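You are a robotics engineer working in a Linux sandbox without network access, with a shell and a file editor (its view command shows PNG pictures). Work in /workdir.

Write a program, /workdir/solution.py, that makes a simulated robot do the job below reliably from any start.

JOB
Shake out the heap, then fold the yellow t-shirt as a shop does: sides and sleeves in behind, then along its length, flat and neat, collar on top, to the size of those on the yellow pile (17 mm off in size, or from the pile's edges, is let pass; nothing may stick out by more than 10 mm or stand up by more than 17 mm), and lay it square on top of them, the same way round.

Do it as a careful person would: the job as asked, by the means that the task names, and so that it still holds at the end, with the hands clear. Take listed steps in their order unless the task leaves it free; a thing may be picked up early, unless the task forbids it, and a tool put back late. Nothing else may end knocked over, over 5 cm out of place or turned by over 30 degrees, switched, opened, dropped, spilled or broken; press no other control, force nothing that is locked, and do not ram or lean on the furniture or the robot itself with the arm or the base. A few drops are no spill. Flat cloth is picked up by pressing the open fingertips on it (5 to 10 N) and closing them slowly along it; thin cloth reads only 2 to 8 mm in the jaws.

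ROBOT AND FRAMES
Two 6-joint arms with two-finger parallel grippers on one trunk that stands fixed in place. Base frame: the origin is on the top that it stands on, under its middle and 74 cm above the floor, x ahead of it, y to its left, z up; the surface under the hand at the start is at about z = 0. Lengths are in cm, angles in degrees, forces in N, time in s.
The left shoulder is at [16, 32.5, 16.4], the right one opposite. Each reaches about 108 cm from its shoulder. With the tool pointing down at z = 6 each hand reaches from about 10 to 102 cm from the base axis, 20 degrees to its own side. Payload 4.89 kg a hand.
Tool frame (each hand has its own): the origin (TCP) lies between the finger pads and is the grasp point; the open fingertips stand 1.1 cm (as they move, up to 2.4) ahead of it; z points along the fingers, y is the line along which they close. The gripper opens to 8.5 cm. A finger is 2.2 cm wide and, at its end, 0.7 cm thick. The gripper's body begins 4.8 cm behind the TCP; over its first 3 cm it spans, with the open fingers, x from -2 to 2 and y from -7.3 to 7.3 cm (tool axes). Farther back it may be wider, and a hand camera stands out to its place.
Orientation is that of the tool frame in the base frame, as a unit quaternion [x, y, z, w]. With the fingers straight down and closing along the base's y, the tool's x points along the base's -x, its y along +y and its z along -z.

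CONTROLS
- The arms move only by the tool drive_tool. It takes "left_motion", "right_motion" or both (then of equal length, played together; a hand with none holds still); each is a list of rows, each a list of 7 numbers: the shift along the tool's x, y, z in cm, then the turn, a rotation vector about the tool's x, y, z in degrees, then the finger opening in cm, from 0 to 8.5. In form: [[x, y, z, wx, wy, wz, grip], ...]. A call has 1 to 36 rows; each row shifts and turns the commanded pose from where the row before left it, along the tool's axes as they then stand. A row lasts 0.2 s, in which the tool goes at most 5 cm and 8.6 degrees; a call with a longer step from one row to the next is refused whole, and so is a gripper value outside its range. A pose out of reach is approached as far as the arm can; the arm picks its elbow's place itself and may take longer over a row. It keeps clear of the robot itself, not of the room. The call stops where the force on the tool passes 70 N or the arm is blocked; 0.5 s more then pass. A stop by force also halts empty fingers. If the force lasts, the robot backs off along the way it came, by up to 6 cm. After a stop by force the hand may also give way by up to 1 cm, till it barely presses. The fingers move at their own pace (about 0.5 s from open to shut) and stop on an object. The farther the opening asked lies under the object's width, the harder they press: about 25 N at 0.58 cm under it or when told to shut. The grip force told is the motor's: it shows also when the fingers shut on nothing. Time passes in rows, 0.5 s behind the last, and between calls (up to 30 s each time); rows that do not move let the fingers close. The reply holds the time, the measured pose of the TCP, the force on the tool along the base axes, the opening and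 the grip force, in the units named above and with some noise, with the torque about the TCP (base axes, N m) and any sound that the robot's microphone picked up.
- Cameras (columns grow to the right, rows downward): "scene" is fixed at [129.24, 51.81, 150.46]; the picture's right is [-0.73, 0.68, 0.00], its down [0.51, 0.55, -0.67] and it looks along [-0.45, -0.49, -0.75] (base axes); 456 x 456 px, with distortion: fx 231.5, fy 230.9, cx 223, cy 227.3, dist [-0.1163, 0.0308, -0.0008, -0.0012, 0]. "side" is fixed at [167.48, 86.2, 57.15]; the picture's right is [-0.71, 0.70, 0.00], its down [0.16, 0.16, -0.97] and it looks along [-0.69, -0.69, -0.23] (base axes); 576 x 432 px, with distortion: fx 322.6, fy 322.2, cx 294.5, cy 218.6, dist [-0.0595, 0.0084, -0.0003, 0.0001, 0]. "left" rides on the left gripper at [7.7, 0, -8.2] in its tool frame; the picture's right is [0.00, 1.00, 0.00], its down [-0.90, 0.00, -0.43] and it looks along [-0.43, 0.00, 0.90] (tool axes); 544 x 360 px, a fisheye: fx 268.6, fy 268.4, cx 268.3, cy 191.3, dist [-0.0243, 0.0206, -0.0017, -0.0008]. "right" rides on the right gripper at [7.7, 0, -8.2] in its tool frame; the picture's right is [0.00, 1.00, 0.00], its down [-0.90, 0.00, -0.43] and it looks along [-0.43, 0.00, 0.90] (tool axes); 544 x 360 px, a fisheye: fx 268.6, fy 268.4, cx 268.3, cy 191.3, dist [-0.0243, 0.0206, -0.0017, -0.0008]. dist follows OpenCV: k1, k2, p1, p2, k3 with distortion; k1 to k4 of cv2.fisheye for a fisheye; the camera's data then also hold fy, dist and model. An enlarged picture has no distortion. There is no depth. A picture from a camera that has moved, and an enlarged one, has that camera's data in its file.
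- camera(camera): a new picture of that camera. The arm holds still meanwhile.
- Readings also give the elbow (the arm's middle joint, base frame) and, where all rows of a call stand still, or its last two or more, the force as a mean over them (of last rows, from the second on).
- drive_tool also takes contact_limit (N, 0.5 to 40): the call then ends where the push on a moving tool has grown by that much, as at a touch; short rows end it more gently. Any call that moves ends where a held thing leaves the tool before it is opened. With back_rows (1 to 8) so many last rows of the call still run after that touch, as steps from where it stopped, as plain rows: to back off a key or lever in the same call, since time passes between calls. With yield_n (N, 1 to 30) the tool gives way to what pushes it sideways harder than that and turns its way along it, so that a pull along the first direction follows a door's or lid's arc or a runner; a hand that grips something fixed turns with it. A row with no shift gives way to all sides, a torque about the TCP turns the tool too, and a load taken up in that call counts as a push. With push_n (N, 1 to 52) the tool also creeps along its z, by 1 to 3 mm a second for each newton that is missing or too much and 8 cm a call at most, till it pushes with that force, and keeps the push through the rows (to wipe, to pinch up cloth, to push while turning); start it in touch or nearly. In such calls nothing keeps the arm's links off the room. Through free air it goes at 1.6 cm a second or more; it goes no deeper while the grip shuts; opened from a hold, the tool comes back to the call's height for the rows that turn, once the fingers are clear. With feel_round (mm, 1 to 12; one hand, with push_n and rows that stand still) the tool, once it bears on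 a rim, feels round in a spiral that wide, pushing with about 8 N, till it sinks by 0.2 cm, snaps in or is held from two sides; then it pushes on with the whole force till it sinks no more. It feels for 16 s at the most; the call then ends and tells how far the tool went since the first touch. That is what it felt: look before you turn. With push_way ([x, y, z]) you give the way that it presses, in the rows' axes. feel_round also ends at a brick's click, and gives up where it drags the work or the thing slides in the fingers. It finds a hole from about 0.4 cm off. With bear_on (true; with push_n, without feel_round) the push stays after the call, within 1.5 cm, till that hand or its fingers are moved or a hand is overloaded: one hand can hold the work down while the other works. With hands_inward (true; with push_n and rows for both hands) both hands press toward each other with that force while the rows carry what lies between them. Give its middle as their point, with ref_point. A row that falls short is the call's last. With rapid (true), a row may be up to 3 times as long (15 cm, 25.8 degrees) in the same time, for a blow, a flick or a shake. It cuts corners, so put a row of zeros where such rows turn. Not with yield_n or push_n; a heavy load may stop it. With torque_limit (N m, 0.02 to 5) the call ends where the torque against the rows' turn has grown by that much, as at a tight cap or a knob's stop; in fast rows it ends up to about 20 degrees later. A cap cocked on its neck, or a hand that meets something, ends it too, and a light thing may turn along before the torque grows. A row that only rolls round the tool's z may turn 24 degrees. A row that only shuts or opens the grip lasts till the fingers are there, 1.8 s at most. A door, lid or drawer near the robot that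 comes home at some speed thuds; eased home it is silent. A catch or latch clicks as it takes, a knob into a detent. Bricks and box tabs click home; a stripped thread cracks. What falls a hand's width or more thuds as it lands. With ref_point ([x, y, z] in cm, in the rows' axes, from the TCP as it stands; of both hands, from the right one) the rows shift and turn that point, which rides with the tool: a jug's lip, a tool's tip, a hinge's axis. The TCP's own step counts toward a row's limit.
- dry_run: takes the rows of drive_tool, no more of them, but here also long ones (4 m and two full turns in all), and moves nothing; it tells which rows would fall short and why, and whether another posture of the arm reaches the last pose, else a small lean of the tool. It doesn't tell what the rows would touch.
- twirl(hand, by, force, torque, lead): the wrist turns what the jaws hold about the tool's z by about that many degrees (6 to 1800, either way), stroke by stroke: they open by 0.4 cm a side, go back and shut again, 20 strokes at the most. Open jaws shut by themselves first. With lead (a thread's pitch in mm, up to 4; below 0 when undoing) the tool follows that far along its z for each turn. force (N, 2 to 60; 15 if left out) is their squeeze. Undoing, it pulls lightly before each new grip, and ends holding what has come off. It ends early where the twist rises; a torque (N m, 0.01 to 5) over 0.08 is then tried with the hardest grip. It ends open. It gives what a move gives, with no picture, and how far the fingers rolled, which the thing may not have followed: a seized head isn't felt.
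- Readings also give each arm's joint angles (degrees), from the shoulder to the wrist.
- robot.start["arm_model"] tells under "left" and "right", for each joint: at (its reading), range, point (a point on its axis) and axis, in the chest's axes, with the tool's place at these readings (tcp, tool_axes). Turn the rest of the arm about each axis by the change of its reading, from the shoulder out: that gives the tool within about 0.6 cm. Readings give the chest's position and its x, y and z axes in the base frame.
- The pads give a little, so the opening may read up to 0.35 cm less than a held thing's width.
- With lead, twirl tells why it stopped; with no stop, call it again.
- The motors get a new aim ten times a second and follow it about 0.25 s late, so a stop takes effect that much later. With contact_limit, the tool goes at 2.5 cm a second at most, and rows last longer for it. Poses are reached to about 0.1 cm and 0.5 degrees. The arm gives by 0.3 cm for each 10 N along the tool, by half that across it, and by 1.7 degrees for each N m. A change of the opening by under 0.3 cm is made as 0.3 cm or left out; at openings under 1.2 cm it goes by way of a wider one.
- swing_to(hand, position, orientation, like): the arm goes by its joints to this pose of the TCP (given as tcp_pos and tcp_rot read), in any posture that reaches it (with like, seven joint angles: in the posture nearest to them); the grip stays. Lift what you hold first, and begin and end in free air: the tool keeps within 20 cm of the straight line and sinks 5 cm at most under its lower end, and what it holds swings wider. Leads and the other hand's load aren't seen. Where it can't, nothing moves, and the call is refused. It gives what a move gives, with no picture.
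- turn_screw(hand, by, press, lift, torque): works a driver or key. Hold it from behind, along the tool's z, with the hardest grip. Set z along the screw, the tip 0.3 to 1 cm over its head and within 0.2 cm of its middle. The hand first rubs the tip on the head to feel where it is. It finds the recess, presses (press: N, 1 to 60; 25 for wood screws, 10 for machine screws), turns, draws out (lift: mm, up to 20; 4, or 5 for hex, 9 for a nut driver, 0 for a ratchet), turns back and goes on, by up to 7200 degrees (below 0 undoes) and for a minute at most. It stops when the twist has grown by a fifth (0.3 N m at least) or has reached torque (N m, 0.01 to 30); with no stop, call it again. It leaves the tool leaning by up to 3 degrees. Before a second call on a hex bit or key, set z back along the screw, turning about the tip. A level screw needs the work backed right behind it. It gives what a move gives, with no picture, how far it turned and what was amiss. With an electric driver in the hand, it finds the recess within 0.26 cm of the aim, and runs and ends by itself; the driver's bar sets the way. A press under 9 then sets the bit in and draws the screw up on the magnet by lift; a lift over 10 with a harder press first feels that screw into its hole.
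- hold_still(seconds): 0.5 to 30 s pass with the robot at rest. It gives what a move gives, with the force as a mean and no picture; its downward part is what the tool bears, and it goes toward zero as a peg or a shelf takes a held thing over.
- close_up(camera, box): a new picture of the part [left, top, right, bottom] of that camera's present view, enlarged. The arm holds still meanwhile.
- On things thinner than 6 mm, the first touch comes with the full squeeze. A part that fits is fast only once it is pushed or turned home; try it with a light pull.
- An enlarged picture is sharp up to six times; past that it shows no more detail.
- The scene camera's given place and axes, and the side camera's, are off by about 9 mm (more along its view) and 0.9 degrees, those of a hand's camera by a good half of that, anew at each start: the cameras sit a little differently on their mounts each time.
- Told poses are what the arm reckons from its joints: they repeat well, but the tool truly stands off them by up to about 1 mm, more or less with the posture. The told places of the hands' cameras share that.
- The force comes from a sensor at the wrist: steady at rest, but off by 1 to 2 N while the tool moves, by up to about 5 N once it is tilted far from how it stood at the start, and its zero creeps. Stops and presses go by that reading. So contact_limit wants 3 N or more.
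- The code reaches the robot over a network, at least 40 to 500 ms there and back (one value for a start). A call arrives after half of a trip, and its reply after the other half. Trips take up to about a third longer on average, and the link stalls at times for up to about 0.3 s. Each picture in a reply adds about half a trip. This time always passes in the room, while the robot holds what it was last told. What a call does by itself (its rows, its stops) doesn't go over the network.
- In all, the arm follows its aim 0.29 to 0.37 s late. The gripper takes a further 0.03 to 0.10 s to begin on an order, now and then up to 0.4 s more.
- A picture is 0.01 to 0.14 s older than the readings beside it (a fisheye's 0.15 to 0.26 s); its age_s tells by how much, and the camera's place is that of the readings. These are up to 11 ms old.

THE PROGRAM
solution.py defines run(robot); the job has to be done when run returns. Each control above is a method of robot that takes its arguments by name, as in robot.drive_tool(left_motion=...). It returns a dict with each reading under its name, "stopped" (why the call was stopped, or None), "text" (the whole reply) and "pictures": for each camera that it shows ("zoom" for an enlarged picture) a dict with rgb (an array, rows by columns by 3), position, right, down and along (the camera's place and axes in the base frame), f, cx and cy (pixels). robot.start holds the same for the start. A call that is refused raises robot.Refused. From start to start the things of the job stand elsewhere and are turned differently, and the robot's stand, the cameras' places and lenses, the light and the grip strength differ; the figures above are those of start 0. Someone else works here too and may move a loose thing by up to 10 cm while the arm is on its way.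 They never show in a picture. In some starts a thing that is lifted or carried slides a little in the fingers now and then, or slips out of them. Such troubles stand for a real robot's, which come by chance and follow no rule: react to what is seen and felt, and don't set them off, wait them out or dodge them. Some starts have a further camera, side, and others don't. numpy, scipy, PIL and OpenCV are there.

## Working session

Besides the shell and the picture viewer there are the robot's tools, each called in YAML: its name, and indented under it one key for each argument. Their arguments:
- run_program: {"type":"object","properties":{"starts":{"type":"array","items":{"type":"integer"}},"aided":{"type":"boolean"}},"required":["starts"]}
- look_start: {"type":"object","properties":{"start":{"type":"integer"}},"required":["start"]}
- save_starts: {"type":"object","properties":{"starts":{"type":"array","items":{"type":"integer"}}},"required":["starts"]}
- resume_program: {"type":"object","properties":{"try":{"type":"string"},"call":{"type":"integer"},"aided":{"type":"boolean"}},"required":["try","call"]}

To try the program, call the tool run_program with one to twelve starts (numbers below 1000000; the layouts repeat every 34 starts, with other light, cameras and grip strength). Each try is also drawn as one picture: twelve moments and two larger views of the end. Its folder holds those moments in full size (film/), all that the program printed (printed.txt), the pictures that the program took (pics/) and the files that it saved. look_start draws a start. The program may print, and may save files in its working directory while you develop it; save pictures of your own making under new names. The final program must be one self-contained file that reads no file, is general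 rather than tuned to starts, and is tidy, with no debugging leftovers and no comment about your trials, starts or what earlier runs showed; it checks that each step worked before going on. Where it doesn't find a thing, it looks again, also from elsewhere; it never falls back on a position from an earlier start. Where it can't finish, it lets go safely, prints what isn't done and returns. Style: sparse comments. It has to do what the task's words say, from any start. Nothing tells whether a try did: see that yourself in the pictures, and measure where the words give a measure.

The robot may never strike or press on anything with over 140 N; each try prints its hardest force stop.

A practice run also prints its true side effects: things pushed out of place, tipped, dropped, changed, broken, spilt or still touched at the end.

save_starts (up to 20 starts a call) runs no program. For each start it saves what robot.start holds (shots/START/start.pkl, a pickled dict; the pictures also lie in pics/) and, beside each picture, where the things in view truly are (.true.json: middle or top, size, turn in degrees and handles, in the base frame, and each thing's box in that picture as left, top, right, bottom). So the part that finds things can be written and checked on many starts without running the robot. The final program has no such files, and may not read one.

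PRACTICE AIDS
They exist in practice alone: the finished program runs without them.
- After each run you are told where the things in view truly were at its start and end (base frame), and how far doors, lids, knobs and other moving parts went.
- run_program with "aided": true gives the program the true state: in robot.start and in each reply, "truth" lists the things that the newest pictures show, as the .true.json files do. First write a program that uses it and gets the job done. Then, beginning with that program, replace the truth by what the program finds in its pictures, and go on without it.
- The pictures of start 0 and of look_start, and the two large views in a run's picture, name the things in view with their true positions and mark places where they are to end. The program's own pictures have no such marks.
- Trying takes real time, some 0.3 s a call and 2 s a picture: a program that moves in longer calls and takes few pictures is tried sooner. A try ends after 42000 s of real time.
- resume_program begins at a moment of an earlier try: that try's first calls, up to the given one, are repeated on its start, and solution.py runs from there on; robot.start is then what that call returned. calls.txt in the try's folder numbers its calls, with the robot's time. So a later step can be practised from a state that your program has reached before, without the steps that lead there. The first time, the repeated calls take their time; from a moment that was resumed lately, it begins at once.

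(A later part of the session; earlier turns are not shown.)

View /workdir/view/g.png

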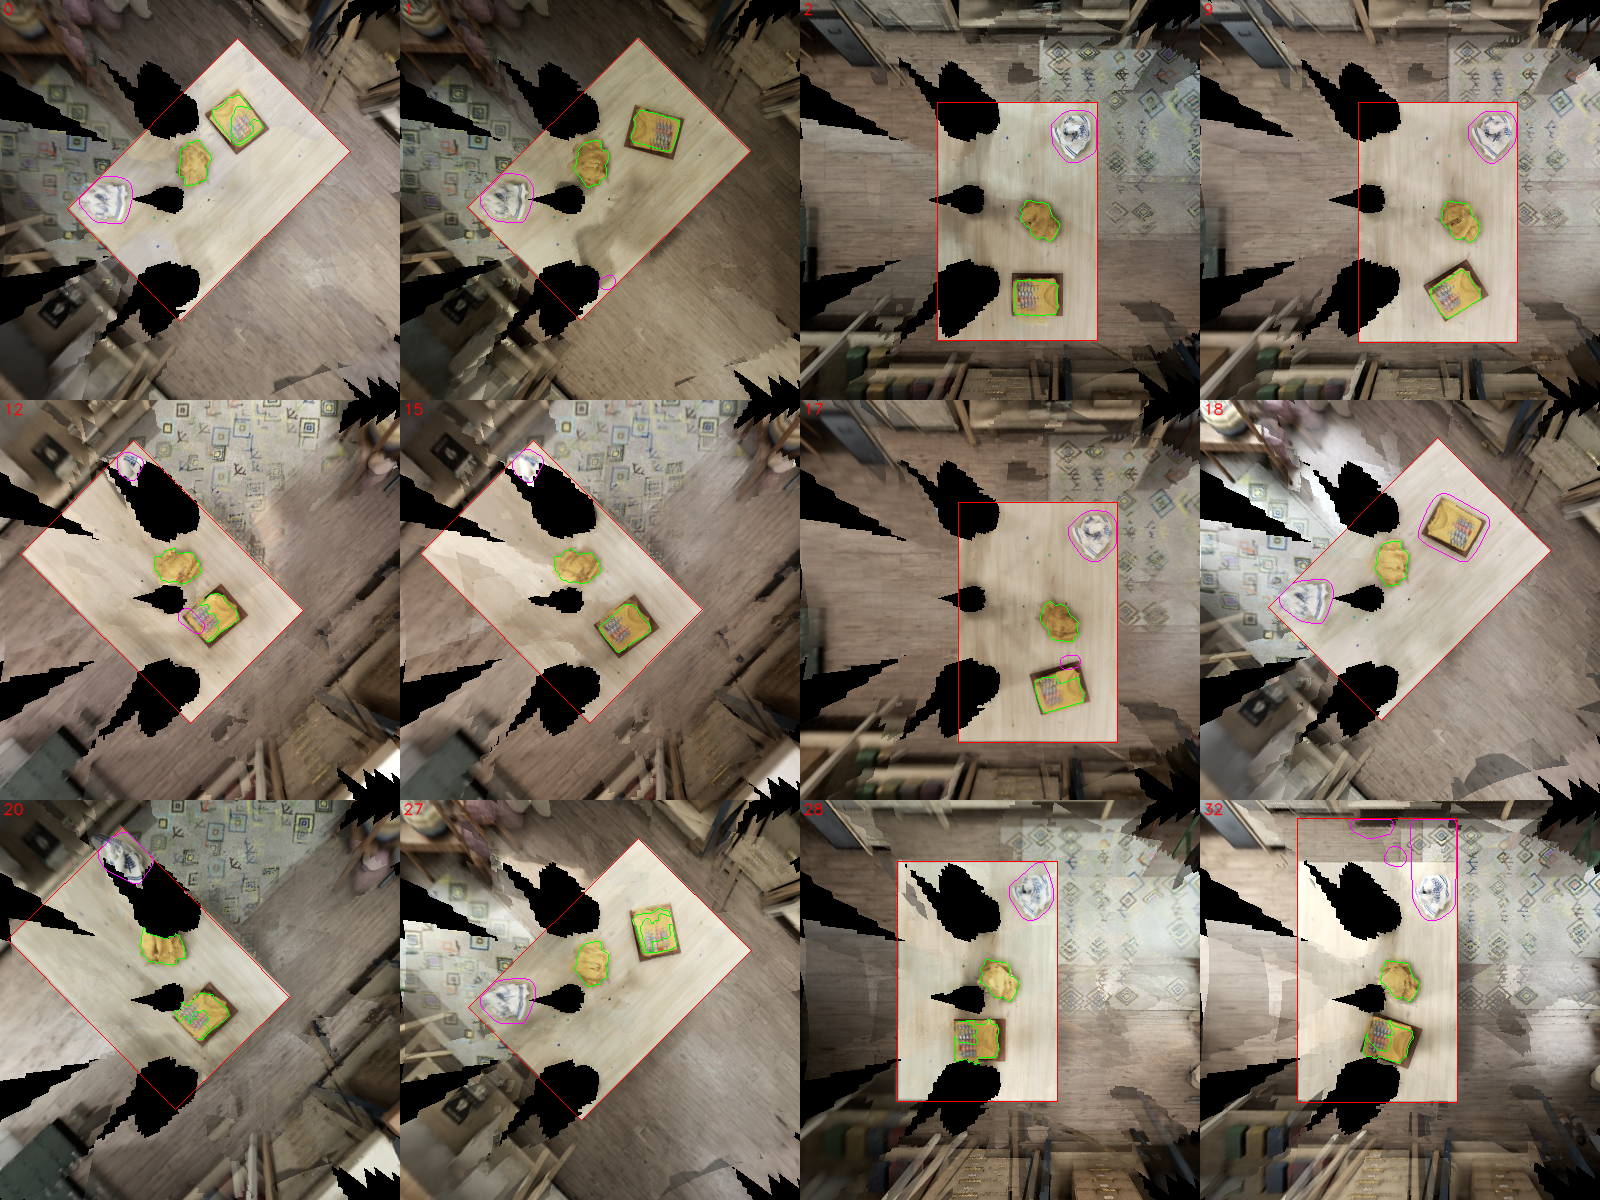

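```bash
cd /workdir && ls -la . src exp tools && wc -l src/*.py && cat src/a_head.py src/b_kin.py src/c_rig.py
```

```text
.:
total 68
drwxr-xr-x 10 agent agent  4096 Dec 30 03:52 .
drwxr-xr-x 22 root  root   4096 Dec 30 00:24 ..
drwxr-xr-x  2 agent agent  4096 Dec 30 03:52 exp
drwxr-xr-x  2 agent agent  4096 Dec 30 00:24 pics
drwxr-xr-x 33 agent agent  4096 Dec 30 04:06 runs
drwxr-xr-x 36 agent agent  4096 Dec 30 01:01 shots
-rw-r--r--  1 agent agent 27177 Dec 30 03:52 solution.py
drwxr-xr-x  2 agent agent  4096 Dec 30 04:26 src
drwxr-xr-x  3 agent agent  4096 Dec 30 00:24 start0
drwxr-xr-x  2 agent agent  4096 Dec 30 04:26 tools
drwxr-xr-x  2 agent agent  4096 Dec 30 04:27 view

exp:
total 48
drwxr-xr-x  2 agent agent 4096 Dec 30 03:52 .
drwxr-xr-x 10 agent agent 4096 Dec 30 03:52 ..
-rw-r--r--  1 agent agent 2760 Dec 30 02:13 cam2.py
-rw-r--r--  1 agent agent  580 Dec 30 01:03 e1.py
-rw-r--r--  1 agent agent  637 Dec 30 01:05 e2.py
-rw-r--r--  1 agent agent 2204 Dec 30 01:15 e3.py
-rw-r--r--  1 agent agent 1495 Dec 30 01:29 e4.py
-rw-r--r--  1 agent agent 3706 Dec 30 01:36 e5.py
-rw-r--r--  1 agent agent 2428 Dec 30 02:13 f1.py
-rw-r--r--  1 agent agent 1677 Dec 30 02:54 f2.py
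-rw-r--r--  1 agent agent 2588 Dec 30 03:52 f3.py
-rw-r--r--  1 agent agent 3711 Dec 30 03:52 fl.py

src:
total 56
drwxr-xr-x  2 agent agent 4096 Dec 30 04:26 .
drwxr-xr-x 10 agent agent 4096 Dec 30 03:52 ..
-rw-r--r--  1 agent agent 1275 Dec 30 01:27 a_head.py
-rw-r--r--  1 agent agent 4217 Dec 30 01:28 b_kin.py
-rw-r--r--  1 agent agent 3361 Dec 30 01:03 base0.py
-rw-r--r--  1 agent agent 6270 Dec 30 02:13 c_rig.py
-rw-r--r--  1 agent agent 8424 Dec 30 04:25 d_view.py
-rw-r--r--  1 agent agent 2658 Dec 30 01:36 dev.py
-rw-r--r--  1 agent agent  508 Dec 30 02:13 e_hands.py
-rw-r--r--  1 agent agent 3951 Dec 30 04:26 f_scene.py

tools:
total 72
drwxr-xr-x  2 agent agent 4096 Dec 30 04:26 .
drwxr-xr-x 10 agent agent 4096 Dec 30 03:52 ..
-rwxr-xr-x  1 agent agent   80 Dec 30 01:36 build.sh
-rw-r--r--  1 agent agent  983 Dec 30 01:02 cam.py
-rw-r--r--  1 agent agent  441 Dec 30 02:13 camdata.py
-rw-r--r--  1 agent agent 1861 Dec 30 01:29 fake.py
-rw-r--r--  1 agent agent  610 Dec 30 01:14 grid.py
-rw-r--r--  1 agent agent  354 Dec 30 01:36 keys.py
-rw-r--r--  1 agent agent 1525 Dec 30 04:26 lib.py
-rw-r--r--  1 agent agent  960 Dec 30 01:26 mast.py
-rw-r--r--  1 agent agent  843 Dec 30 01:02 montage0.py
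-rw-r--r--  1 agent agent 1001 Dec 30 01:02 montage1.py
-rw-r--r--  1 agent agent 1455 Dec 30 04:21 relief.py
-rw-r--r--  1 agent agent  284 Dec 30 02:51 show.py
-rw-r--r--  1 agent agent  502 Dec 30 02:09 t1.py
-rw-r--r--  1 agent agent  668 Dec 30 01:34 tdry.py
-rw-r--r--  1 agent agent  571 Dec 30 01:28 tk.py
-rw-r--r--  1 agent agent 1219 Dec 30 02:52 top.py
   49 src/a_head.py
   73 src/b_kin.py
   71 src/base0.py
  132 src/c_rig.py
  168 src/d_view.py
   36 src/dev.py
   19 src/e_hands.py
   85 src/f_scene.py
  633 total
"""Shakes out a heaped t-shirt, folds it as a shop does and lays it on the pile. Lengths are in cm."""
import itertools
import math

import cv2
import numpy as np
from scipy import ndimage
from scipy.optimize import least_squares
from scipy.spatial import cKDTree
from scipy.spatial.transform import Rotation

HANDS = ("left", "right")
OTHER = {"left": "right", "right": "left"}
UP = np.array([0.0, 0.0, 1.0])


def unit(v):
    v = np.asarray(v, float)
    return v / np.maximum(np.linalg.norm(v, axis=-1, keepdims=True), 1e-9)


def dist(a, b):
    return float(np.linalg.norm(np.asarray(a, float) - b))


def heading(deg):
    return np.array([math.cos(math.radians(deg)), math.sin(math.radians(deg))])


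def bearing(v):
    return math.degrees(math.atan2(v[1], v[0]))


def wrap(deg):
    return (deg + 180.0) % 360.0 - 180.0


def perp(v):
    return np.array([-v[1], v[0]])


def at(xy, z):
    return np.array([xy[0], xy[1], z], float)


def tool(yaw, lean=(0.0, 0.0)):
    """Fingers down, the camera looking along yaw; lean (degrees along x, y) tips the wrist that way."""
    upright = Rotation.from_euler("z", yaw, degrees=True).as_matrix() @ np.diag([-1.0, 1.0, -1.0])
    return Rotation.from_rotvec([-lean[1], lean[0], 0.0], degrees=True).as_matrix() @ upright


# ---------------------------------------------------------------- arm geometry

UPPER, FORE, OFFSET, WRIST, FLANGE = 42.5, 39.2, 13.4, 10.0, 24.2
MAST = np.array([[[0, 0, 0], [0, 0, 6]], [[-7, 0, 10], [4, 0, 10]], [[0, 0, 8], [-15, 0, 78]],
                 [[-13, 0, 78], [-13, 0, 90]]], float)
MAST_RADII = np.array([5.5, 4.5, 2.5, 6.0])
LINK_RADII = np.array([7.5, 6.0, 5.5, 6.0, 4.5, 4.2, 4.2, 4.2, 2.2, 2.5, 1.5])


def segment_gaps(a, b):
    """Distances between the segments a (..., m, 2, 3) and b (..., n, 2, 3), as (..., m, n)."""
    p, u = a[..., :, None, 0, :], (a[..., 1, :] - a[..., 0, :])[..., :, None, :]
    q, v = b[..., None, :, 0, :], (b[..., 1, :] - b[..., 0, :])[..., None, :, :]
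    w = p - q
    uu, vv, uv, uw, vw = ((x * y).sum(-1) for x, y in ((u, u), (v, v), (u, v), (u, w), (v, w)))
    s = np.clip((uv * vw - vv * uw) / (uu * vv - uv * uv + 1e-9), 0, 1)
    t = np.clip((uv * s + vw) / (vv + 1e-9), 0, 1)
    s = np.clip((uv * t - uw) / (uu + 1e-9), 0, 1)
    return np.linalg.norm(w + s[..., None] * u - t[..., None] * v, axis=-1)


class Arm:
    """Closed-form posture (elbow up) of one arm, with its links as capsules."""

    def __init__(self, start, hand):
        model = start["arm_model"][hand]
        self.base = np.array(model["point"][0]) + start["chest position"]
        self.side = model["axis"][0][2]
        self.limits = np.delete(np.array(model["range"]), 2, axis=0)

    def solve(self, pos, rot):
        """For arrays of poses: the joint angles, the links, and the room (cm) left by the arm's own limits."""
        x, y, z = rot[..., 0], rot[..., 1], rot[..., 2]
        wrist = pos - FLANGE * z
        d = wrist - self.base
        radius = np.hypot(d[..., 0], d[..., 1])
        az = np.arctan2(d[..., 1], d[..., 0]) - self.side * np.arcsin(np.minimum(OFFSET / (radius + 1e-9), 1))
        out = np.stack([np.cos(az), np.sin(az), 0 * az], -1)
        across = self.side * np.cross(UP, out)
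        axis5 = self.side * unit(np.cross(z, across))
        elbow_end = d - WRIST * axis5
        r, h = (elbow_end * out).sum(-1), elbow_end[..., 2]
        span = np.hypot(r, h)
        bend = np.arccos(np.clip((span ** 2 - UPPER ** 2 - FORE ** 2) / (2 * UPPER * FORE), -1, 1))
        lift = np.arctan2(r, h) - np.arctan2(FORE * np.sin(bend), UPPER + FORE * np.cos(bend))
        joints = np.degrees(np.stack([
            self.side * ((az + np.pi) % (2 * np.pi) - np.pi), lift, bend,
            lift + bend + np.arctan2(axis5[..., 2], (axis5 * out).sum(-1)),
            np.arccos(np.clip((z * across).sum(-1), -1, 1)),
            self.side * np.arctan2((axis5 * y).sum(-1), -(axis5 * x).sum(-1))], -1))
        base = self.base + 0 * pos
        elbow = base + UPPER * (np.sin(lift)[..., None] * out + np.cos(lift)[..., None] * UP)
        knuckle = wrist - WRIST * axis5
        lens = pos + 7.7 * x - 9.0 * z
        links = np.stack([np.stack(ends, -2) for ends in (
            (base - 16 * UP, base + UP), (base, base + 15 * across), (base + 13.8 * across, elbow + 13.8 * across),
            (elbow + 15 * across, elbow + across), (elbow + 0.7 * across, knuckle - 12.7 * across),
            (knuckle - 14 * across, knuckle), (knuckle - 1.5 * axis5, wrist), (wrist - 1.5 * z, pos - 10 * z),
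            (lens - 2 * y, lens + 2 * y), (pos - 6 * z - 4.5 * y, pos - 6 * z + 4.5 * y), (pos - 4 * z, pos + z))], -3)
        joint_room = np.minimum(joints - self.limits[:, 0], self.limits[:, 1] - joints)
        joint_room[..., 4] = np.minimum(joints[..., 4], 180 - joints[..., 4]) - 15
        own = segment_gaps(links[..., :3, :, :], links[..., 5:, :, :]) - LINK_RADII[:3, None] - LINK_RADII[5:]
        hand = segment_gaps(links[..., 4:5, :, :], links[..., 8:, :, :]) - LINK_RADII[4] - LINK_RADII[8:]
        mast = segment_gaps(MAST, links[..., 2:, :, :]) - MAST_RADII[:, None] - LINK_RADII[2:]
        room = np.minimum.reduce([joint_room.min(-1) / 2, UPPER + FORE - span, radius - OFFSET - 3,
                                  own.min((-1, -2)), hand.min((-1, -2)), mast.min((-1, -2))])
        return joints, links, room


def arms_gap(links_a, links_b):
    return (segment_gaps(links_a, links_b) - LINK_RADII[:, None] - LINK_RADII).min((-1, -2))


# ---------------------------------------------------------------- motion

class Trouble(Exception):
    """A step did not work."""


def pose(xy, z, yaw, grip, lean=(0.0, 0.0)):
    """A hand's state: place, yaw, lean along x and y, finger opening."""
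    return np.array([xy[0], xy[1], z, yaw, lean[0], lean[1], grip], float)


def changed(state, shift=(0.0, 0.0), z=None, grip=None):
    state = state.copy()
    state[:len(shift)] += shift
    if z is not None:
        state[2] = z
    if grip is not None:
        state[6] = grip
    return state


def rotations(states):
    flat = states.reshape(-1, 7)
    lean = Rotation.from_rotvec(np.stack([-flat[:, 5], flat[:, 4], 0 * flat[:, 0]], -1), degrees=True)
    turn = Rotation.from_euler("z", flat[:, 3], degrees=True)
    return ((lean * turn).as_matrix() * [-1.0, 1.0, -1.0]).reshape(states.shape[:-1] + (3, 3))


def densify(keys, step=4.6, turn=8.0):
    """Key states (n, 2, 7) of both hands, the first where they stand, to one state a row."""
    steps = np.broadcast_to(step, len(keys) - 1)
    rows = []
    for a, b, length in zip(keys, keys[1:], steps):
        d = b - a
        count = max(np.linalg.norm(d[:, :3], axis=1).max() / length, np.linalg.norm(d[:, 3:6], axis=1).max() / turn, 1)
        count = math.ceil(count - 1e-6)
        rows += [a + d * (k + 1) / count for k in range(count)]
    return np.array(rows)


class Rig:
    """Both arms, driven by states in the base frame."""

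    def __init__(self, robot):
        self.robot = robot
        self.arms = [Arm(robot.start, hand) for hand in HANDS]
        self.random = np.random.default_rng(0)
        self.state = np.zeros((2, 7))
        self.state[:, 6] = [8.5 if robot.start[hand + "_width"] > 1.5 else 0.0 for hand in HANDS]
        self.read(robot.start)

    def read(self, reply):
        self.reply = reply
        for i, hand in enumerate(HANDS):
            rot = Rotation.from_quat(reply[hand + "_tcp_rot"]).as_matrix()
            lean = unit(-rot[:2, 2]) * math.degrees(math.acos(min(1.0, -rot[2, 2])))
            yaw = bearing(-(tool(0, lean) @ tool(0).T).T[:2] @ rot[:, 0])
            joints = reply[hand + "_joint angles"]
            near = self.arms[i].side * (joints[0] - joints[6])
            give = 0.03 * max(0.0, reply[hand + "_wrist_force"][2] - 2.0)
            place = np.array(reply[hand + "_tcp_pos"]) - give * UP
            self.state[i, :6] = [*place, near + wrap(yaw - near), *lean]
        return reply

    def width(self, i):
        return self.reply[HANDS[i] + "_width"]

    def force(self, i):
        return np.array(self.reply[HANDS[i] + "_wrist_force"])

    def unwound(self, i, state):
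        """The same state, with the yaw that lies within the wrist's range."""
        joints = self.arms[i].solve(state[:3], rotations(state))[0]
        near = self.arms[i].side * (joints[0] - joints[5])
        return np.array([*state[:3], near + wrap(state[3] - near), *state[4:]])

    def room(self, states):
        """The least clearance at each pair of states (..., 2, 7)."""
        solved = [arm.solve(states[..., i, :3], rotations(states[..., i, :])) for i, arm in enumerate(self.arms)]
        return np.minimum(np.minimum(solved[0][2], solved[1][2]), arms_gap(solved[0][1], solved[1][1]))

    def play(self, rows, **options):
        """Sends the states (n, 2, 7) as rows; returns why the robot stopped, or None."""
        states = np.concatenate([self.state[None], rows])
        rots = rotations(states)
        motion = {}
        for i, hand in enumerate(HANDS):
            if np.ptp(states[:, i], axis=0).max() > 1e-6:
                before = rots[:-1, i].transpose(0, 2, 1)
                shifts = np.einsum("nij,nj->ni", before, np.diff(states[:, i, :3], axis=0))
                turns = Rotation.from_matrix(before @ rots[1:, i]).as_rotvec(degrees=True)
                motion[hand + "_motion"] = np.hstack([shifts, turns, np.clip(states[1:, i, 6:], 0, 8.5)])
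        for first in range(0, len(rows) if motion else 0, 36):
            self.read(self.robot.drive_tool(**{k: m[first:first + 36].tolist() for k, m in motion.items()}, **options))
            self.state[:, 6] = rows[first:first + 36][-1, :, 6]
            if self.reply["stopped"]:
                return self.reply["stopped"]
        return None

    def follow(self, keys, step=4.6, turn=8.0, **options):
        return self.play(densify(np.concatenate([self.state[None], keys]), step, turn), **options)

    def route(self, goal, floor=17.0):
        """Key states that take the hands to the goal, clear of the robot and above what lies on the table."""
        begin, end = self.state.copy(), goal.copy()
        moving = np.abs(goal - self.state)[:, :6].max(1) > 1.0
        for states in (begin, end):
            states[moving, 2] = np.maximum(states[moving, 2], floor)
        need = min(1.5, self.room(np.array([self.state, begin, end, goal])).min() - 0.5)
        middles = [[], [np.array([end[0], begin[1]])], [np.array([begin[0], end[1]])]]
        for attempt in range(240):
            if attempt >= len(middles):
                count = 1 + (attempt > 30) + (attempt > 120)
                vias = np.array([begin + (end - begin) * (k + 1) / (count + 1) for k in range(count)])
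                for i in np.flatnonzero(moving):
                    for via in vias[:, i]:
                        base = self.arms[i].base[:2]
                        way = heading(bearing(via[:2] - base) + self.random.uniform(-30, 30))
                        via[:3] = at(base + way * self.random.uniform(25, 45), self.random.uniform(25, 50))
                middles.append(list(vias))
            keys = np.array([self.state, begin, *middles[attempt], end, goal])
            if self.room(densify(keys)).min() >= need:
                return keys[1:][np.abs(np.diff(keys, axis=0)).max((1, 2)) > 1e-6]
        raise Trouble("no free way for the arms")

    def travel(self, left=None, right=None, floor=17.0):
        goal = np.array([self.state[i] if s is None else self.unwound(i, s) for i, s in enumerate((left, right))])
        keys = self.route(goal, floor)
        if len(keys) and (self.follow(keys) or np.abs(self.state - goal)[:, :3].max() > 2.5):
            raise Trouble("an arm did not get through")
```

```bash
cd /workdir && cat src/d_view.py src/e_hands.py src/f_scene.py src/dev.py
```

```text
# ---------------------------------------------------------------- pictures

class View:
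    """A picture with its camera's place and lens."""

    def __init__(self, picture, hand=None):
        self.rgb = np.ascontiguousarray(picture["rgb"])
        self.hand = hand
        self.told_place = np.array(picture["position"], float)
        self.told_axes = np.array([picture[k] for k in ("right", "down", "along")], float)
        self.place, self.axes = self.told_place, self.told_axes
        self.focal = np.array([picture["f"], picture.get("fy", picture["f"])])
        self.centre = np.array([picture["cx"], picture["cy"]])
        self.fisheye = picture["dist"] if picture.get("model") == "fisheye" else None
        self.clear = np.ones(self.rgb.shape[:2], np.uint8)

    def remount(self, error):
        """Corrects the told pose by the mount's shift (cm) and turn (degrees), in the camera's axes."""
        self.place = self.told_place + error[:3] @ self.told_axes
        self.axes = Rotation.from_rotvec(error[3:], degrees=True).as_matrix() @ self.told_axes

    def hide(self, links, radii):
        """Marks the pixels that these capsules cover."""
        height, width = self.clear.shape
        rays = self.rays(np.stack(np.meshgrid(np.arange(2, width, 5), np.arange(2, height, 5)), -1))
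        length = np.minimum(self.place[2] / np.maximum(-rays[..., 2:], 1e-3), 200)
        sight = np.stack([self.place + rays, self.place + rays * length], -2)
        free = ((segment_gaps(sight, links) > radii).all(-1) & (rays @ self.axes[2] > 0.5)).astype(np.uint8)
        self.clear = cv2.resize(cv2.erode(free, np.ones((3, 3))), (width, height), interpolation=cv2.INTER_NEAREST)

    def _bend(self, angle):
        return angle * (1 + sum(k * angle ** (2 * n + 2) for n, k in enumerate(self.fisheye)))

    def pixels(self, points):
        local = (np.asarray(points, float) - self.place) @ self.axes.T
        off = np.maximum(np.hypot(local[..., 0], local[..., 1]), 1e-9)
        angle = np.minimum(np.arctan2(off, local[..., 2]), 1.45)
        scale = (np.tan(angle) if self.fisheye is None else self._bend(angle)) / off
        return self.centre + self.focal * local[..., :2] * scale[..., None]

    def rays(self, pixels):
        flat = (np.asarray(pixels, float) - self.centre) / self.focal
        off = np.maximum(np.linalg.norm(flat, axis=-1), 1e-9)
        if self.fisheye is None:
            angle = np.arctan(off)
        else:
            angles = np.linspace(0, 1.45, 300)
            angle = np.interp(off, self._bend(angles), angles)
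        return np.concatenate([flat * (np.sin(angle) / off)[..., None], np.cos(angle)[..., None]], -1) @ self.axes

    def flat(self, grid, z=0.0):
        """The picture laid on a level plane, and where on it the camera saw anything."""
        uv = self.pixels(grid.points(z)).astype(np.float32)
        return (cv2.remap(self.rgb, uv, None, cv2.INTER_LINEAR, borderMode=cv2.BORDER_REPLICATE),
                cv2.remap(self.clear, uv, None, cv2.INTER_NEAREST) > 0)


class Grid:
    """A square map of the table; its columns run along x and its rows along y."""

    def __init__(self, centre, half, cell):
        self.origin, self.cell, self.size = np.asarray(centre, float)[:2] - half, cell, int(round(2 * half / cell))

    def points(self, z=0.0):
        ticks = np.arange(self.size) * self.cell
        x, y = np.meshgrid(self.origin[0] + ticks, self.origin[1] + ticks)
        return np.stack([x, y, z + 0 * x], -1)

    def xy(self, cells):
        return self.origin + np.asarray(cells, float) * self.cell

    def cells(self, xy):
        return (np.asarray(xy, float)[..., :2] - self.origin) / self.cell

    def sample(self, image, xy):
        cells = self.cells(xy).reshape(-1, 2)
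        values = ndimage.map_coordinates(np.asarray(image, np.float32), cells.T[::-1], order=1, mode="nearest")
        return values.reshape(np.shape(xy)[:-1])

    def fill(self, polygon):
        mask = np.zeros((self.size, self.size), np.uint8)
        return cv2.fillPoly(mask, [np.round(self.cells(polygon) * 16).astype(np.int32)], 1, shift=4) > 0

    def blur(self, image, sigma):
        return cv2.GaussianBlur(np.asarray(image, np.float32), (0, 0), sigma / self.cell)

    def depth(self, mask):
        """The distance to the mask's edge, positive inside."""
        inside, outside = (cv2.distanceTransform(m.astype(np.uint8), cv2.DIST_L2, 5) for m in (mask, ~mask))
        return np.clip(inside - outside - np.where(mask, 0.5, -0.5), -1e3, 1e3) * self.cell

    def grow(self, mask, by):
        return self.depth(mask) > -by

    def pieces(self, mask, least):
        """The mask's connected parts of at least that area, the largest first."""
        labels, count = ndimage.label(mask)
        areas = np.bincount(labels.ravel(), minlength=count + 1)[1:] * self.cell ** 2
        return [labels == k + 1 for k in np.argsort(-areas) if areas[k] >= least]

    def outline(self, mask):
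        contours = cv2.findContours(mask.astype(np.uint8), cv2.RETR_EXTERNAL, cv2.CHAIN_APPROX_NONE)[0]
        return self.xy(max(contours, key=cv2.contourArea)[:, 0])


def blockers(rig, hand):
    """The robot's capsules that can stand in the way of that hand's camera."""
    links, radii = [MAST], [MAST_RADII + 0.5]
    for i, arm in enumerate(rig.arms):
        rot = rotations(rig.state[i])
        count = 7 if i == hand else 9
        links.append(arm.solve(rig.state[i, :3], rot)[1][:count])
        radii.append(LINK_RADII[:count] + 0.7)
        for side in (1, -1):
            half = side * (rig.state[i, 6] / 2 + 0.6)
            joints = rig.state[i, :3] + np.array([[0, half, 1.2], [0, half + side * 0.8, -3], [0, side * 4.5, -7.5]]) @ rot.T
            links.append(np.array([joints[:2], joints[1:]]))
            radii.append([1.5, 2.3])
    return np.concatenate(links), np.concatenate(radii)


def grey(rgb):
    return np.log(rgb.astype(np.float32).mean(-1) + 12)


def calibrate(views):
    """The mount errors of both hand cameras, from spots that several views share."""
    grid, sift, found = Grid((20, 0), 95, 0.25), cv2.SIFT_create(1500, contrastThreshold=0.012), []
    for view in views:
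        rgb, seen = view.flat(grid)
        keys = sift.detect(cv2.cvtColor(rgb, cv2.COLOR_RGB2GRAY), grid.grow(seen, -2).astype(np.uint8))
        upright = [cv2.KeyPoint(*place, size, 0) for place, size in sorted({(k.pt, k.size) for k in keys if k.size < 14})]
        keys, marks = sift.compute(cv2.cvtColor(rgb, cv2.COLOR_RGB2GRAY), upright)
        spots = grid.xy([k.pt for k in keys] or np.zeros((0, 2))) - 0.25 * grid.cell
        found.append((unit(np.c_[spots, np.zeros(len(spots))] - view.place) @ view.axes.T, marks))
    pairs = []
    for a, b in itertools.combinations(range(len(views)), 2):
        if min(len(found[a][0]), len(found[b][0])) > 2:
            pairs += [(a, b, found[a][0][m.queryIdx], found[b][0][m.trainIdx])
                      for m, n in cv2.BFMatcher().knnMatch(found[a][1], found[b][1], 2) if m.distance < 0.75 * n.distance]
    if len(pairs) < 30:
        return np.zeros((2, 6))
    first, second, ray_a, ray_b = (np.array(column) for column in zip(*pairs))

    def meet(errors):
        for view in views:
            view.remount(errors.reshape(2, 6)[view.hand])
        places, axes = np.array([v.place for v in views]), np.array([v.axes for v in views])
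        u, v = np.einsum("ni,nij->nj", ray_a, axes[first]), np.einsum("ni,nij->nj", ray_b, axes[second])
        base, normal = places[second] - places[first], np.cross(u, v)
        reach = (np.cross(base, v) * normal).sum(-1) / ((normal ** 2).sum(-1) + 1e-9)
        return (base * unit(normal)).sum(-1) / np.maximum(reach, 20), places[first, 2] + reach * u[:, 2], reach

    errors = np.zeros(12)
    for gate, level in ((0.035, 0.0), (0.012, 1.2), (0.006, 0.5)):
        miss, height, reach = meet(errors)
        good = (np.abs(miss) < gate) & (reach > 25) & (height > -90)
        on_table = good & (np.abs(height) < level)

        def residuals(errors):
            miss, height, _ = meet(errors)
            return np.r_[miss[good] / 0.002, height[on_table] / 0.3, errors / 0.6]
        errors = least_squares(residuals, errors, loss="soft_l1").x
    meet(errors)
    log("calibration", len(pairs), good.sum(), on_table.sum(), np.median(np.abs(miss[good])).round(4), errors.round(2))  # dev
    return errors.reshape(2, 6)


# ---------------------------------------------------------------- holding cloth

REACH = 2.4


def finger_reach(opening):
    return math.sqrt(32.66 - (opening / 2 - 0.6) ** 2) - 3.3


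def holding(point, yaw, grip, lean=(0.0, 0.0)):
    """The state that has the shut fingertips at this point."""
    place = np.asarray(point, float) - REACH * tool(yaw, lean)[:, 2]
    return pose(place, place[2], yaw, grip, lean)


def fingertips(states):
    return states[..., :3] + REACH * rotations(states)[..., 2]


# ---------------------------------------------------------------- the table and what lies on it

MAP = Grid((15, 0), 100, 0.5)


def find_table(views):
    """The corners of the rectangle whose edges all views agree on."""
    total, count = np.zeros((2, MAP.size, MAP.size), np.float32), np.zeros((MAP.size, MAP.size), np.float32)
    for view in views:
        rgb, seen = view.flat(MAP)
        slopes = np.array(np.gradient(MAP.blur(grey(rgb), 0.5))[::-1])
        total += seen * slopes / (np.hypot(*slopes) + 0.015)
        count += seen
    edge, known = total / np.maximum(count, 2), count > 0
    ticks, best = np.arange(-120, 120, 0.5), (-np.inf, None)

    def evidence(angle):
        axes = np.array([heading(angle), heading(angle + 90)])
        turned = np.stack(np.meshgrid(ticks, ticks, indexing="ij"), -1) @ axes
        cells = MAP.cells(turned).astype(np.float32)
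        x, y, seen = (cv2.remap(layer, cells, None, cv2.INTER_LINEAR) for layer in (*edge, known.astype(np.float32)))
        return axes, [np.abs(x * axes[0, 0] + y * axes[0, 1]), np.abs(x * axes[1, 0] + y * axes[1, 1]).T], [seen, seen.T]

    angles = np.arange(0, 90, 0.5)
    sharpness = [sum(np.sort((layer ** 2).sum(1))[-6:].sum() for layer in evidence(a)[1]) for a in angles]
    axes, layers, seen = evidence(angles[np.argmax(sharpness)])
    lines = []
    for layer in layers:
        profile = (layer ** 2).sum(1)
        peaks = np.flatnonzero(profile == ndimage.maximum_filter1d(profile, 7))
        peaks = peaks[np.argsort(-profile[peaks])]
        lines += [peaks[ticks[peaks] < -2][:6], peaks[ticks[peaks] > 2][:6]]
    sums = [np.cumsum(ndimage.maximum_filter1d(layer, 3, axis=0) - 0.3 * s, axis=1) for layer, s in zip(layers, seen)]
    for a, b, c, d in itertools.product(*lines):
        score = (sums[0][[a, b], d] - sums[0][[a, b], c]).sum() + (sums[1][[c, d], b] - sums[1][[c, d], a]).sum()
        if score > best[0] and min(b - a, d - c) > 100:
            best = (score, ticks[[[a, c], [b, c], [b, d], [a, d]]] @ axes)
    if best[0] < 80:
        raise Trouble("the table's edges were not found")
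    return best[1]


def yellowness(rgb):
    rgb = rgb.astype(np.float32) + 6
    return np.log((rgb[..., 0] + rgb[..., 1]) / (2 * rgb[..., 2]))


def yellow_in(rgb, table):
    """The yellow cloth in a picture, told apart from the bare table in that picture."""
    if table.sum() < 100:
        return np.zeros(table.shape, bool)
    rgb = cv2.GaussianBlur(rgb, (0, 0), 0.7).astype(np.float32) + 6
    level = yellowness(rgb)
    bare = table & (level <= np.percentile(level[table], 30))
    red, green, blue = np.moveaxis(np.log(rgb / np.median(rgb[bare], axis=0)), -1, 0)
    excess = (red + green) / 2 - blue
    yellow = (excess > 0.25) & (green - blue > 1.3 * (red - green))
    if (yellow & table).sum() < 100:
        return yellow
    return yellow & (excess > 0.5 * np.median(excess[yellow & table]))


def agreed(grid, masks, seen):
    """The cells that all views which saw them put in the mask."""
    return np.all(masks | ~seen, axis=0) & seen.any(0)


def find_things(views, table):
    """The footprints of the yellow things and of all others."""
    yellow, busy, seen = [], [], []
    for view in views:
        rgb, clear = view.flat(MAP)
        clear &= MAP.grow(table, -0.7)
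        yellow.append(ndimage.binary_fill_holes(yellow_in(rgb, clear)))
        sharp = np.hypot(*np.gradient(grey(rgb))) > 0.06
        busy.append(MAP.blur(sharp & clear, 2.0) > 0.12 * MAP.blur(clear, 2.0))
        seen.append(clear)
    yellow, busy = (agreed(MAP, np.array(masks), np.array(seen)) for masks in (yellow, busy))
    yellow = MAP.pieces(MAP.grow(MAP.grow(yellow, 1), -1), 40)
    for piece in yellow:
        busy &= ~MAP.grow(piece, 5)
    others = MAP.pieces(MAP.grow(MAP.grow(MAP.grow(busy, 2), -5), 3), 40)
    return yellow, [MAP.fill(cv2.convexHull(MAP.outline(piece).astype(np.float32))[:, 0]) for piece in others]


import pickle, time
T0 = time.time()
COUNT = [0]
def keep(name, obj):
    COUNT[0] += 1
    with open("k%03d_%s.pkl" % (COUNT[0], name), "wb") as f: pickle.dump(obj, f)
def log(*a):
    with open("log.txt", "a") as f: print(*a, file=f)
def say(rig, tag):
    L = rig.reply
    log(tag, "t=%.1f real=%.0f" % (L["clock"], time.time() - T0), *[f"{h[0]}:{L[h+'_tcp_pos']} F{L[h+'_wrist_force']} w{L[h+'_width']}" for h in HANDS], L["stopped"] or "")
def tee(rep):
    for t in rep.get("truth", []):
        if t["name"] == "yellow t-shirt": return t
def snap(rig, cam, name, centre=None, radius=30):
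    robot = rig.robot
    if centre is None:
        rep = robot.camera(camera=cam); pic = rep["pictures"][cam]
    else:
        if cam in HANDS:
            i = HANDS.index(cam); R = rotations(rig.state[i]); p0 = CAMS[cam]
            v = View(dict(p0, position=rig.state[i, :3] + R @ [7.7, 0, -8.2], right=R[:, 1], down=R @ [-.902, 0, -.431], along=R @ [-.431, 0, .902]))
        else: v = View(CAMS[cam])
        u = v.pixels(centre); r = v.focal[0] * math.atan(radius / dist(centre, v.place)); h, w = v.rgb.shape[:2]
        rep = robot.close_up(camera=cam, box=[int(max(0, u[0] - r)), int(max(0, u[1] - r)), int(min(w, u[0] + r)), int(min(h, u[1] + r))]); pic = rep["pictures"]["zoom"]
    keep(name, dict(pic=pic, state=rig.state.copy(), truth=rep.get("truth"), cam=cam))
    t = tee(rep)
    if t: log("   ", name, t["own_corners"], t["neck"], t["lies_open"], t["top_z"])
    return rep
CAMS = {}
KEYS = {(41, 59, 28, 39, 5, 34): 0, (40, 49, 28, 39, 5, 32): 1, (56, 3, 30, 51, -50, 27): 2, (52, 58, 37, 39, 2, 32): 3, (41, 60, 29, 39, 4, 30): 4, (40, 45, 36, 39, 2, 36): 5, (41, 52, 34, 47, 1, 29): 6, (44, 55, 31, 46, 9, 31): 7, (40, 46, 36, 39, 5, 35): 8, (54, 14, 33, 59, -49, 34): 9, (42, 55, 35, 39, 4, 34): 10, (56, 7, 29, 47, -46, 31): 11, (41, 54, 29, 47, 2, 30): 12, (39, 54, 32, 56, 2, 31): 13, (60, 2, 30, 54, -47, 35): 14, (54, 57, 26, 47, 8, 36): 15, (47, 1, 27, 45, -34, 37): 16, (46, 11, 37, 58, -37, 35): 17, (45, 61, 30, 38, 7, 37): 18, (55, 10, 28, 48, -36, 35): 19, (44, 56, 30, 39, 5, 33): 20, (55, 11, 27, 56, -36, 34): 21, (44, 60, 27, 39, 3, 36): 22, (37, 55, 27, 39, 2, 35): 23, (45, 52, 28, 39, 3, 36): 24, (55, 10, 32, 60, -51, 34): 25, (42, 58, 34, 47, 3, 32): 26, (46, 62, 29, 47, 1, 27): 27, (42, 60, 31, 46, 9, 30): 28, (56, 6, 37, 55, -33, 35): 29, (44, 51, 28,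 39, 5, 37): 30, (47, 63, 29, 39, 3, 35): 31, (52, 56, 35, 39, 0, 36): 32, (39, 52, 32, 47, 9, 32): 33}
def which(robot):
    k = np.array(robot.start['left_tcp_pos'] + robot.start['right_tcp_pos'])
    return min(KEYS.items(), key=lambda e: dist(e[0], k))[1]
```

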